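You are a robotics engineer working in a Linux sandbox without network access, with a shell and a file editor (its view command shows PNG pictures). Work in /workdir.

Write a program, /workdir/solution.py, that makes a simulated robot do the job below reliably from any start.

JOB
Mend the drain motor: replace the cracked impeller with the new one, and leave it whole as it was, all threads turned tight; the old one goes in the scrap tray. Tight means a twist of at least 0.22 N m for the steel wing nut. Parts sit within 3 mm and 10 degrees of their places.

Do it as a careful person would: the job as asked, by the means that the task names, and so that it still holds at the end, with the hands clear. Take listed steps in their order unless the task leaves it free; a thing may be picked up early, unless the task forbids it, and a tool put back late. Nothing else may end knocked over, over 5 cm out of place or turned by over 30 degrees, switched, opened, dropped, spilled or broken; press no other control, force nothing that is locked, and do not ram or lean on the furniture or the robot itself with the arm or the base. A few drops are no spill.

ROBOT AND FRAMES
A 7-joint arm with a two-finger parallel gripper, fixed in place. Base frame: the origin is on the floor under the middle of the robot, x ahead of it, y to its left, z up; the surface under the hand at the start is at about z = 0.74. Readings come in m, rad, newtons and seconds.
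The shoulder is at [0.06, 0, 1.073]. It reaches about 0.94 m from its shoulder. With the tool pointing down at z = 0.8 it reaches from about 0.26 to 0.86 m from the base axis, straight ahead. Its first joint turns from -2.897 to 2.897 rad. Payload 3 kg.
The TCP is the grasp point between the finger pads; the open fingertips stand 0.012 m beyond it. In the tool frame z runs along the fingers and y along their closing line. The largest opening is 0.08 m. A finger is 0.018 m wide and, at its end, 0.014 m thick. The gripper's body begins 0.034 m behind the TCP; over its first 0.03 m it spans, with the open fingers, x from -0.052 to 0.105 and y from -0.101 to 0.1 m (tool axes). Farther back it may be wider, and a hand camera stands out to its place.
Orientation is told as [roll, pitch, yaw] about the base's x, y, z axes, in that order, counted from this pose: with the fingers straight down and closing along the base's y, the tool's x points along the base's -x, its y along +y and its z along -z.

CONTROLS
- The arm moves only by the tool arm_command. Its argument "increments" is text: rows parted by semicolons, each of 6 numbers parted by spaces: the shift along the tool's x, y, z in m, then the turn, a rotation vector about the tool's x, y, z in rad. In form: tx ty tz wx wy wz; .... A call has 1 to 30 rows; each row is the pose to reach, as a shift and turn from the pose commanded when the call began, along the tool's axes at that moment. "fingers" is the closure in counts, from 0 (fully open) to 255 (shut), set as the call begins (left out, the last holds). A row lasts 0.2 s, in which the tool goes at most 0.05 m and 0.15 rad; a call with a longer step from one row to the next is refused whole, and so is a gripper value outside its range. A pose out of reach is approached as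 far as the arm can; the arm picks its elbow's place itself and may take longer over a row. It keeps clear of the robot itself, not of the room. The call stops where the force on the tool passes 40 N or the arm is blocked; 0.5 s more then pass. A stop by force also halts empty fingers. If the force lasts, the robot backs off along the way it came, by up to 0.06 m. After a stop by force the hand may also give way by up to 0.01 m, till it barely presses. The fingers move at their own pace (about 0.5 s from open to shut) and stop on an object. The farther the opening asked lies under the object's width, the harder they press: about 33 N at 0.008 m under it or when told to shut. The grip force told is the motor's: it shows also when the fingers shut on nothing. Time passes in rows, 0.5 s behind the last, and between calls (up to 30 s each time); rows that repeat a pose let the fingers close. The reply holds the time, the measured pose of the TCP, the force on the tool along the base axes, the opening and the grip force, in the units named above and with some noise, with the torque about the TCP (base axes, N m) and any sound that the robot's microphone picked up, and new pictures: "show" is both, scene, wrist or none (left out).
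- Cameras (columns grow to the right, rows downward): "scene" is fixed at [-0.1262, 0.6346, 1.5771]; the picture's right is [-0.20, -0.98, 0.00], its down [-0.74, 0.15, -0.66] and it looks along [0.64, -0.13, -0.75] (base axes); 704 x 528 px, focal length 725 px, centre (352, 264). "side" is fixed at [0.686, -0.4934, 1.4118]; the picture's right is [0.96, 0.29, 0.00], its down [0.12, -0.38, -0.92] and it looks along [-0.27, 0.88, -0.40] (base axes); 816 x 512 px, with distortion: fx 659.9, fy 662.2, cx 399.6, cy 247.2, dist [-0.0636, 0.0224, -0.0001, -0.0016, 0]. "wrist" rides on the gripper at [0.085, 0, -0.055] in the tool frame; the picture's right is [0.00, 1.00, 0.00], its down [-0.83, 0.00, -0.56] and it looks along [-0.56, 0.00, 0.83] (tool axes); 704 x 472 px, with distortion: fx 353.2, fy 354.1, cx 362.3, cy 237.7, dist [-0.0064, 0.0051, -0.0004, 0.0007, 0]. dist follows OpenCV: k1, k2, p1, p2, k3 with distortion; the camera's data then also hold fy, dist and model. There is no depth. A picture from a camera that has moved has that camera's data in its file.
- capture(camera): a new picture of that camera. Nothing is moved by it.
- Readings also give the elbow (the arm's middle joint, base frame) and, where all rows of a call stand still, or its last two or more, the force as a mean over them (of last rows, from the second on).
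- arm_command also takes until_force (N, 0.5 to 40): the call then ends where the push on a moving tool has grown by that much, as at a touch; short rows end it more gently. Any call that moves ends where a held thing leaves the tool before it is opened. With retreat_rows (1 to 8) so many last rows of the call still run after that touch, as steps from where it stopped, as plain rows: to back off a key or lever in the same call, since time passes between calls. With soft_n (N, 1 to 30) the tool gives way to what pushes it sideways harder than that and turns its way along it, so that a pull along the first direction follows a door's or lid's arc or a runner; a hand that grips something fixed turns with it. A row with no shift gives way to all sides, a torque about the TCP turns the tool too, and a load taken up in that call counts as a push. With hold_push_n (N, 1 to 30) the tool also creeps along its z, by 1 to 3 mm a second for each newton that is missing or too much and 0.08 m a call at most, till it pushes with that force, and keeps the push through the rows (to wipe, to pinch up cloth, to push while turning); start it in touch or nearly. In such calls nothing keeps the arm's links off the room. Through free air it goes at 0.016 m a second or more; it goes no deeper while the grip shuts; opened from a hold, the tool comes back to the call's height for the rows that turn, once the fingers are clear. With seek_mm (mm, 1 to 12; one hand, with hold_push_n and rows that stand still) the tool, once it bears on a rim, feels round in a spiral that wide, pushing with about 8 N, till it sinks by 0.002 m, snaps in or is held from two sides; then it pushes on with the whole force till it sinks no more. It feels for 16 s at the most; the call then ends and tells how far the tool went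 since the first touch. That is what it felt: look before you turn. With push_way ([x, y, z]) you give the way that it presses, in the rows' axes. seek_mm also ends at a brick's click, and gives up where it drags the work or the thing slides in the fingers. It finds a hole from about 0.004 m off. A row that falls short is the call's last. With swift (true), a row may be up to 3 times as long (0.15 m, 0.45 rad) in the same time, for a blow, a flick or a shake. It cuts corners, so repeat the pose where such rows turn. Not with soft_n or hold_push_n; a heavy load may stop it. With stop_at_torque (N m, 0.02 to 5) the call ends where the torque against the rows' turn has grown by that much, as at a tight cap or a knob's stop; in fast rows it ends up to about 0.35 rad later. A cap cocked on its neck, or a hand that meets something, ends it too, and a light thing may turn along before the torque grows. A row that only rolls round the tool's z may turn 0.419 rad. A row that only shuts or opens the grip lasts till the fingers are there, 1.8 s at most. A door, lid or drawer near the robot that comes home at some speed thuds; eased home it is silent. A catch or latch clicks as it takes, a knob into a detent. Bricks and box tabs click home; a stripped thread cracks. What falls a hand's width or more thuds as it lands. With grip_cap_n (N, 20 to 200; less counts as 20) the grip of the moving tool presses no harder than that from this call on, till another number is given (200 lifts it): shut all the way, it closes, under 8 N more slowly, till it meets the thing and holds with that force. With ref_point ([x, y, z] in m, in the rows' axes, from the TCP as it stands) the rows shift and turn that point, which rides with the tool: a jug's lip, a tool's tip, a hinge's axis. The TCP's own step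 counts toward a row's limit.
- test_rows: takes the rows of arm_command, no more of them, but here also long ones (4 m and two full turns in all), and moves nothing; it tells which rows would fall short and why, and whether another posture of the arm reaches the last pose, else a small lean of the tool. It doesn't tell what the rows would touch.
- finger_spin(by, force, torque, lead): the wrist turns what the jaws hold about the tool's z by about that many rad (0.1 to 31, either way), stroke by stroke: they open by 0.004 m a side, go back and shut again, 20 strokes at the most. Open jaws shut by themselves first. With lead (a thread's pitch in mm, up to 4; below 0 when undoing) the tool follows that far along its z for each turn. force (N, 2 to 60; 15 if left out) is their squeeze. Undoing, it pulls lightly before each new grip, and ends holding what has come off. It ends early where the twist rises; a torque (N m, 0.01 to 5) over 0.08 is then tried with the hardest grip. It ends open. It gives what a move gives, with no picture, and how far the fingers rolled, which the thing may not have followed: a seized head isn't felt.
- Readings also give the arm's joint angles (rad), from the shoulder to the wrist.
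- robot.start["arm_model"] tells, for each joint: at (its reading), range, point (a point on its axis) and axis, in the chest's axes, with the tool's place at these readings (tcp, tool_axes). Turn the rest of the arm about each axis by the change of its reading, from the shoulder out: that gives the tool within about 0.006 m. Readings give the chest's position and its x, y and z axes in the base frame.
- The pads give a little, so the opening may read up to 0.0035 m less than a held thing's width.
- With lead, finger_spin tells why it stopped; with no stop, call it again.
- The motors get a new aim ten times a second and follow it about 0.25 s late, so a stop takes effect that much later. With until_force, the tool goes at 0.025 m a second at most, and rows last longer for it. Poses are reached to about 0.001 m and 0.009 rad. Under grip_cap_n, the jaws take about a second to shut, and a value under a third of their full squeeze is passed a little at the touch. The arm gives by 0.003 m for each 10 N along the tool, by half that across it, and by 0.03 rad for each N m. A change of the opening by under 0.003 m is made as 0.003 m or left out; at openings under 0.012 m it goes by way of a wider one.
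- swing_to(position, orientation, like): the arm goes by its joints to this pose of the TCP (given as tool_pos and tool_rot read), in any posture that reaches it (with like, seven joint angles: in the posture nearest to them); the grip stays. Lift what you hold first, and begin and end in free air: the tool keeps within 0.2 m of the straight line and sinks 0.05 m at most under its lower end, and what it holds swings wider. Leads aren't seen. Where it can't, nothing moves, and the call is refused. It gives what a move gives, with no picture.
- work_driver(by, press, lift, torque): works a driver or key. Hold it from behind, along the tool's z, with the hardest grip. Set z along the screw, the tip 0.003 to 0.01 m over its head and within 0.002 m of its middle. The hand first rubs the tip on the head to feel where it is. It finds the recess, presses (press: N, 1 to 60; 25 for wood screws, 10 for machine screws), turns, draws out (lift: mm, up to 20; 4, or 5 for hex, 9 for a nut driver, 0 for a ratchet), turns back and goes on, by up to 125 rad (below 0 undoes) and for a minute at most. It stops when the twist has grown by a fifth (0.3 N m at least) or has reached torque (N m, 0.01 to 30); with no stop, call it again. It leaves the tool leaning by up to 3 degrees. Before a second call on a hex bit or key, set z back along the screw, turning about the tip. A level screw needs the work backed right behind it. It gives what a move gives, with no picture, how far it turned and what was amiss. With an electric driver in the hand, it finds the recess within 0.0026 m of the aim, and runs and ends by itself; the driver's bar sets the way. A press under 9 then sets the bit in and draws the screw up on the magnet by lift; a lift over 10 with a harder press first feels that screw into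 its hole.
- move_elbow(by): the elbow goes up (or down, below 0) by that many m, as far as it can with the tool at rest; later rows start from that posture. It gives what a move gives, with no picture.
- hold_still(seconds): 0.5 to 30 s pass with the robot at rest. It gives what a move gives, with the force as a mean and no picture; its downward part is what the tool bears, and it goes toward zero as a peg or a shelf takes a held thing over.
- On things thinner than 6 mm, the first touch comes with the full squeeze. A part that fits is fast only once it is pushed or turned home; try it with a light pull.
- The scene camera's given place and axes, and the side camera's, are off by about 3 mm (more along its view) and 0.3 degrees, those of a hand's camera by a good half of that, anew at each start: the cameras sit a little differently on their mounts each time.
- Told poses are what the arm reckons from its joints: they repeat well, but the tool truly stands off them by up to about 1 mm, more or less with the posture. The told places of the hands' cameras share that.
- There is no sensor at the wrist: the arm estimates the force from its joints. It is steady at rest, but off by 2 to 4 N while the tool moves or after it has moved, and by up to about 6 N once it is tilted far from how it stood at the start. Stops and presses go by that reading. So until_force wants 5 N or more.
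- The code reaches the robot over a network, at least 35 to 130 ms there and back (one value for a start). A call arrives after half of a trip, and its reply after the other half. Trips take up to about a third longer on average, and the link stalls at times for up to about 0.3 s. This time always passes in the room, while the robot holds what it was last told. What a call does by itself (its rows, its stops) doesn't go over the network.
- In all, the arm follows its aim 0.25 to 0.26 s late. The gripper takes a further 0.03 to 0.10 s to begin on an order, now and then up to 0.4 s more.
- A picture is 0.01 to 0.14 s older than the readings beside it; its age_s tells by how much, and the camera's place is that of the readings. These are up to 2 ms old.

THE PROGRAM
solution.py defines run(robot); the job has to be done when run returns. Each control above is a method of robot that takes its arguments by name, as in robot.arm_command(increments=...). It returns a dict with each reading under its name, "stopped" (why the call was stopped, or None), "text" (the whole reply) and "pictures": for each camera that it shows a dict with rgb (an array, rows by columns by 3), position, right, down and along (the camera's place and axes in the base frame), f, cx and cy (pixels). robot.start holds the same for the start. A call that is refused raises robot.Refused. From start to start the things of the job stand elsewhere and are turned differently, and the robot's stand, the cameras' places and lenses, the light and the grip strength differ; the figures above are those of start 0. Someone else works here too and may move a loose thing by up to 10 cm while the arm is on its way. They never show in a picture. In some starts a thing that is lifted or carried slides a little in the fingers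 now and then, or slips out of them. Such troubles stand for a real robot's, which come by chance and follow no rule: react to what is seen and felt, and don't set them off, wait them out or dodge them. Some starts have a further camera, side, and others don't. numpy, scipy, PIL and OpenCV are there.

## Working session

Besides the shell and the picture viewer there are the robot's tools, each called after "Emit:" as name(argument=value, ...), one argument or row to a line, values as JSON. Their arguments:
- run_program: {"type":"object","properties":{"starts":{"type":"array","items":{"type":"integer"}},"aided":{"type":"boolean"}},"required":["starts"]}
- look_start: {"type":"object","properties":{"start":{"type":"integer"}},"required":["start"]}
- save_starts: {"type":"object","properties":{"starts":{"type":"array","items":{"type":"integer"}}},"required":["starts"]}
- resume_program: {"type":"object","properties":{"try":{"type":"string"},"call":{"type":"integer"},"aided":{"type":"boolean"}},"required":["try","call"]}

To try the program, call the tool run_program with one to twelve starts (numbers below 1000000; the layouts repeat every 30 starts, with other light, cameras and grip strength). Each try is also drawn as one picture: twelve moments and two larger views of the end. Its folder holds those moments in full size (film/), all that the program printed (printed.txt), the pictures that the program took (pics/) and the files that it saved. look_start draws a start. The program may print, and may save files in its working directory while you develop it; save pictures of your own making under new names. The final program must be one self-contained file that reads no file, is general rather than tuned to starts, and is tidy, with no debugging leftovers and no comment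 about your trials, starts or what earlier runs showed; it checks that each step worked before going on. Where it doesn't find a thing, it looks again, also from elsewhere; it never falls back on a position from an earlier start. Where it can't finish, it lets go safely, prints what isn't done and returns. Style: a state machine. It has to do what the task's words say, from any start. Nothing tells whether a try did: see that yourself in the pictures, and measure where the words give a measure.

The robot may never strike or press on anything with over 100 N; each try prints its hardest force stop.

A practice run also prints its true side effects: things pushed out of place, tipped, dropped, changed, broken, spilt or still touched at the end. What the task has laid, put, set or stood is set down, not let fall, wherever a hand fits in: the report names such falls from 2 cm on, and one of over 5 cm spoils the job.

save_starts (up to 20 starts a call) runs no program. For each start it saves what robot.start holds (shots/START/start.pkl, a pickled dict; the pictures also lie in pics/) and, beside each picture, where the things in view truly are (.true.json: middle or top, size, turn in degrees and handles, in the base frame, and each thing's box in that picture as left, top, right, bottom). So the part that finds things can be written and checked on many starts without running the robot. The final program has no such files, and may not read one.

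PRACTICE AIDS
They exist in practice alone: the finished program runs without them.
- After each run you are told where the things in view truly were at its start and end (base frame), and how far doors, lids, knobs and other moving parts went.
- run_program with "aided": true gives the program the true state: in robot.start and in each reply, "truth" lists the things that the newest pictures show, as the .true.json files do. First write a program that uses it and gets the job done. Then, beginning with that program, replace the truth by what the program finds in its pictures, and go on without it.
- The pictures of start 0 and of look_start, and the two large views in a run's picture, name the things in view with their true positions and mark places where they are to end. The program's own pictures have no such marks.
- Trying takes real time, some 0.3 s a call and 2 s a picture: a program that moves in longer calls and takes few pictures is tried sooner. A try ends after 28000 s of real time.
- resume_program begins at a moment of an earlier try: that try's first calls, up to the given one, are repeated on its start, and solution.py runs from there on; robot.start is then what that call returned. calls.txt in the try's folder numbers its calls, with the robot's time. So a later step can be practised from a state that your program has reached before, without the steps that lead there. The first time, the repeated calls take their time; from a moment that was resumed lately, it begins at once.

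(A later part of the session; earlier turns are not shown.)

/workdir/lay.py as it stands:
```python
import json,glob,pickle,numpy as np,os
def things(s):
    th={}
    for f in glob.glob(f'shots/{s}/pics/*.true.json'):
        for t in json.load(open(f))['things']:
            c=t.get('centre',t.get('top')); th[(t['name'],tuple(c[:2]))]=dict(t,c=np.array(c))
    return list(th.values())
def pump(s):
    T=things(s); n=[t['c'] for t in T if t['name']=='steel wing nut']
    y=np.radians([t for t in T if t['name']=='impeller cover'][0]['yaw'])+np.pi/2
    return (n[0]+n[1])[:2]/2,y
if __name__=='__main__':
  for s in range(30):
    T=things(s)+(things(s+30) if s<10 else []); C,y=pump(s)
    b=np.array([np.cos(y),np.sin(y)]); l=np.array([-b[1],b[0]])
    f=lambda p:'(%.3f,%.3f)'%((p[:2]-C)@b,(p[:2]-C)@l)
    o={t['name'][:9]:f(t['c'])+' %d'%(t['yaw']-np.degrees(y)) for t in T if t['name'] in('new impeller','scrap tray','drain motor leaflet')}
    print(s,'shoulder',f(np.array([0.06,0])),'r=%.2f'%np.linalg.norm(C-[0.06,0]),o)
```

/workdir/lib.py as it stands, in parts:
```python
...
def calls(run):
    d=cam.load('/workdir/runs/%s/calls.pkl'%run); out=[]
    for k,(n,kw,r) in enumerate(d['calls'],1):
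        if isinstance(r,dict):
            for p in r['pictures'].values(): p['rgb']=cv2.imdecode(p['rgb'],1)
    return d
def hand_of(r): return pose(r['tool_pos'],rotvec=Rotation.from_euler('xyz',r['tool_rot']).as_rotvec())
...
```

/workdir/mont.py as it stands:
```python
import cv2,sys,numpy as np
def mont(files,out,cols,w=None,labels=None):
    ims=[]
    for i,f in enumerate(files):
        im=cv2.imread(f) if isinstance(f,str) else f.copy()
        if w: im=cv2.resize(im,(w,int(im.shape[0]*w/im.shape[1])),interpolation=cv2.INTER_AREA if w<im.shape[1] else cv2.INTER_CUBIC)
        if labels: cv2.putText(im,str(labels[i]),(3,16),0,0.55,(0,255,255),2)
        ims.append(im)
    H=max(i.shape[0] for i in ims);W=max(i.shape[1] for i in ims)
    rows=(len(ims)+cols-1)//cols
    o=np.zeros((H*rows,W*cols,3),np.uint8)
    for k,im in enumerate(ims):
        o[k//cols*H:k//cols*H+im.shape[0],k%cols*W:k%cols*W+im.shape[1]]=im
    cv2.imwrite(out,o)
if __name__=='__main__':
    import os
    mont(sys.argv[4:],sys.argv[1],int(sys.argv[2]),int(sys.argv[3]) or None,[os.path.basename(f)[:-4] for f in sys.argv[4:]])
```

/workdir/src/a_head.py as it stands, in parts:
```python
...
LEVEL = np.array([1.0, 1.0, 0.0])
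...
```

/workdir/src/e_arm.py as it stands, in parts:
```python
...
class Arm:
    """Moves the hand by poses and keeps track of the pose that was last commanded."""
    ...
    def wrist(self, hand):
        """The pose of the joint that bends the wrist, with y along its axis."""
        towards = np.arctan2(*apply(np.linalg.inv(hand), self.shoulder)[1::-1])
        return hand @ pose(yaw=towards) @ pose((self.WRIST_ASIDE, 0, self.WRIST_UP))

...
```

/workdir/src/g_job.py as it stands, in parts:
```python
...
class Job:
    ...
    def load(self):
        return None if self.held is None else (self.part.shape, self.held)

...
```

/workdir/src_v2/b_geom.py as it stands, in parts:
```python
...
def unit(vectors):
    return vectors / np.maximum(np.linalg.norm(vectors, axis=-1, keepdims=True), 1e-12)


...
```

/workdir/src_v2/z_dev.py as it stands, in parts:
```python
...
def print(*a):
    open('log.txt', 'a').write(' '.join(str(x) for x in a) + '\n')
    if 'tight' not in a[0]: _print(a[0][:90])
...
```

```bash
cd /workdir; cat lib.py wl.py sumr.py shc.py cam.py; ls runs | tail -40; nproc; uptime
```

```text
for _f in ('a_head','b_geom','c_models','d_view','e_arm','f_plan','g_job'): exec(open('/workdir/src/%s.py'%_f).read())
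import cam,time,sys
from mont import mont
np.set_printoptions(precision=3,suppress=True,linewidth=200)
def tool(p,rpy):
    T=pose(p); T[:3,:3]=Rotation.from_euler('xyz',rpy).as_matrix()@np.diag([-1.,1,-1]); return T
def fingers(T,w): return [(FINGER_SHADOW,T@pose((0,w/2,0))),(FINGER_SHADOW,T@pose((0,-w/2,0),np.pi))]
def over(v,items,s=2,pad=15,blockers=(),crop=True,rot=True):
    im=(255*(v.rgb[:,:,::-1]/255.)**0.8).astype(np.uint8); im=cv2.resize(im,None,fx=s,fy=s,interpolation=cv2.INTER_CUBIC); U=[]
    for k,(sh,T) in enumerate(items):
        idx,uv,n,_=v.outline(sh,T,[x for j,x in enumerate(items) if j!=k]+list(blockers)); U.append(uv)
        for u in uv: cv2.circle(im,tuple(np.round(((u+0.5)*s-0.5)*16).astype(int)),14,(0,255,0),-1,cv2.LINE_AA,4)
    U=np.concatenate(U) if U else []
    if crop and len(U):
        lo=np.maximum(U.min(0)-pad,0).astype(int)*s; hi=(U.max(0)+pad).astype(int)*s; im=im[lo[1]:hi[1],lo[0]:hi[0]]
    return cv2.rotate(im,cv2.ROTATE_180) if rot else im
log=print
def calls(run):
    d=cam.load('/workdir/runs/%s/calls.pkl'%run); out=[]
    for k,(n,kw,r) in enumerate(d['calls'],1):
        if isinstance(r,dict):
            for p in r['pictures'].values(): p['rgb']=cv2.imdecode(p['rgb'],1)
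    return d
def hand_of(r): return pose(r['tool_pos'],rotvec=Rotation.from_euler('xyz',r['tool_rot']).as_rotvec())
def wpics(d): return [(k,r) for k,(n,kw,r) in enumerate(d['calls'],1) if isinstance(r,dict) and 'wrist' in r['pictures']]
def mkview(r,mount=np.eye(4)): return View(r['pictures']['wrist'],mount,fingers_at(hand_of(r),r['width'],FINGER_SHADOW))
from lib import *
import lay,types
def world_for(run,s):
    d=calls(run); W=wpics(d); C,y=lay.pump(s%30)
    rb=types.SimpleNamespace(start=d['start'],Refused=KeyError,test_rows=lambda increments:dict(text="ok"))
    j=Job(rb); w=j.world
    w.survey=[mkview(r) for k,r in W[:4]]
    w.pump,j.mount=refine(w.survey,PUMP,pose((*C,BENCH),y),ON_A_LEVEL,8*MM,mount=np.eye(4))
    for p in (*w.nuts,w.cover,w.old): p.pose=w.pump@p.seat
    return d,j,w
import sys,glob,re
pat=sys.argv[2] if len(sys.argv)>2 else 'Trouble|SLID|heard|sound|mended|Not done|found|tight'
for d in sorted(glob.glob('runs/%s_start*'%sys.argv[1]),key=lambda d:int(d.split('start')[1])):
    print('==',d[5:]); st=''
    try: L=open(d+'/log.txt').read().split('\n')
    except OSError: continue
    for l in L:
        if re.match(r' *\d+\.\d s ',l): st=l.strip()
        elif re.search(pat,l) and ' pic ' not in l: print('  ',st[:48],'|',l.strip()[:150])
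from lib import *
d=calls(sys.argv[1])
for k in range(int(sys.argv[2]),min(int(sys.argv[3]),len(d['calls']))+1):
    n,kw,r=d['calls'][k-1]
    if not isinstance(r,dict): print(k,n,r); continue
    print(k,n[:7],{a[:6]:(b if a!='increments' else len(b.split(';'))) for a,b in kw.items()},r.get('time_s'),r.get('tool_pos'),r.get('tool_rot'),r.get('force'),r.get('width'),(r.get('stopped') or '')[:50],
      [(t['name'][:9],t['centre'],t['yaw'],t['tilt']) for t in r.get('truth',[]) if len(sys.argv)>4 and t['name'].startswith(sys.argv[4]) and 'centre' in t] or '')
import numpy as np, cv2, pickle
def load(f): return pickle.load(open(f,'rb'))
def K(pic): return np.array([[pic['f'],0,pic['cx']],[0,pic.get('fy',pic['f']),pic['cy']],[0,0,1.]]), np.array(pic.get('dist',np.zeros(5)),float)
def proj(pic,P):
    P=np.atleast_2d(P).astype(float); A=np.array([pic['right'],pic['down'],pic['along']])
    q=(P-pic['position'])@A.T
    k,d=K(pic)
    return cv2.projectPoints(q,np.zeros(3),np.zeros(3),k,d)[0][:,0]
def ray(pic,uv):
    k,d=K(pic); n=cv2.undistortPoints(np.array(uv,float).reshape(-1,1,2),k,d)[:,0]
    A=np.array([pic['right'],pic['down'],pic['along']])
    return np.c_[n,np.ones(len(n))]@A
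def onz(pic,uv,z):
    r=ray(pic,uv); return pic['position']+r*((z-pic['position'][2])/r[:,2])[:,None]
def circ(c,r,n=72):
    t=np.linspace(0,2*np.pi,n); return np.array(c)+r*np.c_[np.cos(t),np.sin(t),0*t]
def draw(pic,curves,box=None,s=3,rot=True,gamma=1.0):
    im=pic['rgb'][:,:,::-1]
    im=(255*(im/255.)**gamma).astype(np.uint8)
    im=cv2.resize(im,None,fx=s,fy=s,interpolation=cv2.INTER_CUBIC)
    for c in curves:
        uv=proj(pic,c)
        cv2.polylines(im,[np.round(((uv+0.0)*s-0.5)*16).astype(np.int32)],False,(0,255,0),1,cv2.LINE_AA,4)
    if box: im=im[box[1]*s:box[3]*s,box[0]*s:box[2]*s]
    return cv2.rotate(im,cv2.ROTATE_180) if rot else im
015_start3
015_start4
015_start6
016_start0
016_start1
016_start10
016_start11
016_start12
016_start13
016_start2
016_start5
016_start6
016_start7
016_start8
016_start9
017_start14
017_start15
017_start16
017_start17
017_start18
017_start19
017_start20
017_start21
017_start22
017_start23
017_start24
017_start28
018_start28
019_start0
019_start1
019_start10
019_start11
019_start2
019_start3
019_start4
019_start5
019_start6
019_start7
019_start8
019_start9
2
 05:42:00 up 12:01,  0 users,  load average: 0.10, 1.23, 3.14
```

View /workdir/start0/pics/000_scene.png

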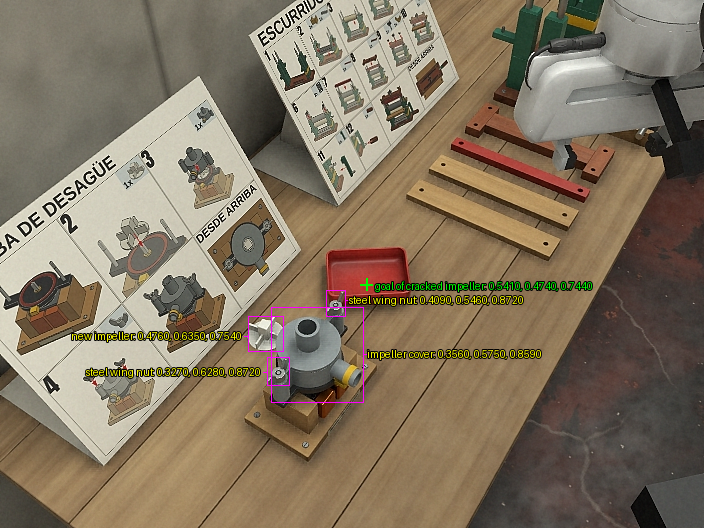

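```bash
cd /workdir; cat > t20.py <<'E'
from lib import *
import types,glob
def bend(arm,hand):
    way=arm.wrist(hand)[:3,3]-arm.shoulder
    reach=np.linalg.norm(way)
    at=np.arccos(np.clip((reach**2+0.3928**2-0.3266**2)/(2*reach*0.3928),-1,1))
    slope=np.arcsin(way[2]/reach)-at-0.21
    return slope-np.arctan2(-hand[2,2],-hand[:3,2]@unit(way*LEVEL))
for run in ['019_start8','019_start6','019_start1','019_start2','019_start3','019_start11','017_start14','017_start15','017_start16','017_start17','017_start18','017_start19','017_start20','017_start21']:
    d=cam.load('runs/%s/calls.pkl'%run)
    arm=Arm(types.SimpleNamespace(start=d['start']))
    R=[(k,r) for k,(n,kw,r) in enumerate(d['calls'],1) if isinstance(r,dict) and 'joint angles' in r]
    q=np.array([r['joint angles'] for k,r in R]); b=np.array([bend(arm,hand_of(r)) for k,r in R])
    ok=(np.abs(q[:,2])<0.5)&(np.abs(q[:,4])<0.7)
    print(run,len(R),'err',np.percentile((b-q[:,5])[ok],[1,50,99]),'min q6',q[:,5].min(),'bend min',b.min().round(2),'q3',q[:,2].min(),q[:,2].max(),'q5',q[:,4].min(),q[:,4].max(),'q2',q[:,1].min(),'q4',q[:,3].max())
    if run=='019_start8':
        i=np.flatnonzero(np.abs(q[:,4])>1.5)[0]
        for j in range(i-14,i+8): print(R[j][0],R[j][1]['tool_pos'],R[j][1]['tool_rot'],q[j],b[j].round(2),(R[j][1]['stopped'] or '')[:40])
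E
python3 t20.py
```

```text
019_start8 172 err [-0.074  0.004  0.01 ] min q6 -0.576 bend min -0.45 q3 -1.346 2.519 q5 -2.868 0.021 q2 -0.607 q4 2.899
125 [0.0749, 0.406, 0.7801] [0.005, 0.84, 2.072] [ 1.391  0.606  0.272  2.094 -0.45   1.319 -0.075] 1.26 
126 [0.0747, 0.406, 0.7801] [0.005, 0.84, 2.072] [ 1.391  0.606  0.272  2.094 -0.45   1.319 -0.075] 1.26 
127 [0.0746, 0.406, 0.7801] [0.005, 0.84, 2.08] [ 1.393  0.604  0.272  2.096 -0.456  1.318 -0.079] 1.25 
128 [0.0871, 0.3831, 0.7571] [0.005, 0.841, 2.08] [ 1.375  0.618  0.255  2.162 -0.489  1.239 -0.059] 1.17 
129 [0.0872, 0.383, 0.757] [0.005, 0.84, 2.081] [ 1.375  0.618  0.255  2.164 -0.489  1.237 -0.059] 1.16 
130 [0.0872, 0.3829, 0.7569] [0.005, 0.84, 2.081] [ 1.375  0.618  0.255  2.164 -0.489  1.237 -0.059] 1.16 
131 [0.0876, 0.3827, 0.767] [0.005, 0.84, 2.081] [ 1.37   0.593  0.262  2.173 -0.482  1.251 -0.068] 1.18 
132 [0.0683, 0.4165, 0.7924] [0.004, 0.84, 2.081] [ 1.395  0.599  0.288  2.061 -0.445  1.36  -0.084] 1.3 
133 [0.0682, 0.4174, 0.7923] [0.005, 0.84, 2.081] [ 1.395  0.6    0.288  2.059 -0.445  1.36  -0.084] 1.3 
135 [0.1015, 0.3672, 0.7949] [0.0, -0.384, 2.098] [ 0.67   0.367  0.501  2.899 -0.45  -0.332 -0.531] -0.34 
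136 [0.1015, 0.3672, 0.7949] [0.0, -0.382, 2.098] [ 0.668  0.365  0.501  2.899 -0.45  -0.33  -0.531] -0.33 
137 [0.1014, 0.3671, 0.7949] [0.0, -0.382, 2.098] [ 0.668  0.365  0.501  2.899 -0.45  -0.33  -0.531] -0.34 
138 [0.1012, 0.3676, 0.7605] [0.002, -0.382, 2.091] [ 0.833  0.501  0.368  2.857 -0.328 -0.435 -0.637] -0.45 stopped in row 11: the force on the tool
139 [0.1012, 0.3675, 0.7605] [0.002, -0.382, 2.091] [ 0.833  0.501  0.368  2.857 -0.328 -0.435 -0.637] -0.45 
140 [0.1186, 0.3373, 0.8439] [0.004, -0.388, 2.091] [ 0.684  0.182  0.243  2.787 -1.653 -0.314  0.508] -0.15 
141 [0.1188, 0.3377, 0.844] [0.003, -0.387, 2.093] [ 0.684  0.182  0.243  2.786 -1.653 -0.314  0.506] -0.15 
142 [0.1237, 0.3406, 0.9669] [0.005, -0.381, 2.098] [ 1.831 -0.117 -0.712  2.494 -2.684 -0.572  1.791] 0.45 
143 [0.133, 0.3461, 0.9662] [0.0, -0.359, 2.117] [ 2.335 -0.148 -1.171  2.438 -2.848 -0.572  1.944] 0.47 
144 [0.1339, 0.3462, 0.9661] [0.0, -0.359, 2.117] [ 2.337 -0.145 -1.178  2.436 -2.843 -0.574  1.937] 0.47 
145 [0.1349, 0.3467, 0.9662] [0.0, -0.359, 2.117] [ 2.339 -0.143 -1.183  2.435 -2.84  -0.574  1.93 ] 0.47 
146 [0.1358, 0.3471, 0.9657] [0.0, -0.359, 2.117] [ 2.346 -0.136 -1.196  2.433 -2.827 -0.576  1.916] 0.47 
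147 [0.1363, 0.3474, 0.9657] [-0.009, -0.356, 2.119] [ 2.332 -0.14  -1.176  2.435 -2.843 -0.569  1.932] 0.46 
019_start6 469 err [-0.029  0.001  0.011] min q6 0.529 bend min 0.38 q3 -1.063 2.786 q5 -0.916 1.031 q2 -1.157 q4 3.033
019_start1 544 err [-0.022  0.006  0.01 ] min q6 0.288 bend min 0.04 q3 -0.757 2.728 q5 -1.499 1.232 q2 -0.841 q4 2.794
019_start2 551 err [-0.053 -0.006  0.009] min q6 0.316 bend min 0.29 q3 -0.506 1.133 q5 -1.162 0.349 q2 -0.436 q4 2.389
019_start3 547 err [-0.084 -0.011  0.009] min q6 -0.037 bend min -0.11 q3 -0.859 1.063 q5 -1.019 0.73 q2 -0.209 q4 2.541
019_start11 698 err [-0.097 -0.002  0.033] min q6 -0.04 bend min -0.04 q3 -0.618 0.951 q5 -1.239 0.576 q2 -0.131 q4 2.494
017_start14 565 err [-0.058 -0.01   0.009] min q6 0.379 bend min 0.38 q3 -0.255 0.883 q5 -0.908 0.208 q2 -0.119 q4 2.224
017_start15 480 err [-0.061 -0.005  0.009] min q6 0.318 bend min 0.28 q3 -0.932 1.012 q5 -1.08 0.764 q2 -0.283 q4 2.48
017_start16 462 err [-0.047 -0.021  0.008] min q6 0.4 bend min 0.38 q3 -0.066 0.953 q5 -0.993 0.117 q2 -0.182 q4 2.211
017_start17 455 err [-0.071 -0.008  0.008] min q6 0.386 bend min 0.28 q3 -0.976 1.124 q5 -1.185 0.82 q2 -0.419 q4 2.374
017_start18 438 err [-0.082 -0.01   0.009] min q6 0.314 bend min 0.23 q3 -1.061 1.176 q5 -1.11 0.84 q2 -0.464 q4 2.489
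017_start19 460 err [-0.041 -0.004  0.009] min q6 0.318 bend min 0.31 q3 -0.808 0.878 q5 -0.922 0.632 q2 -0.119 q4 2.531
017_start20 505 err [-0.033  0.006  0.01 ] min q6 0.173 bend min 0.12 q3 -1.117 2.822 q5 -1.459 0.993 q2 -1.222 q4 2.756
017_start21 516 err [-0.021  0.003  0.012] min q6 0.096 bend min 0.11 q3 -1.061 1.304 q5 -1.295 0.806 q2 -0.52 q4 2.786
```

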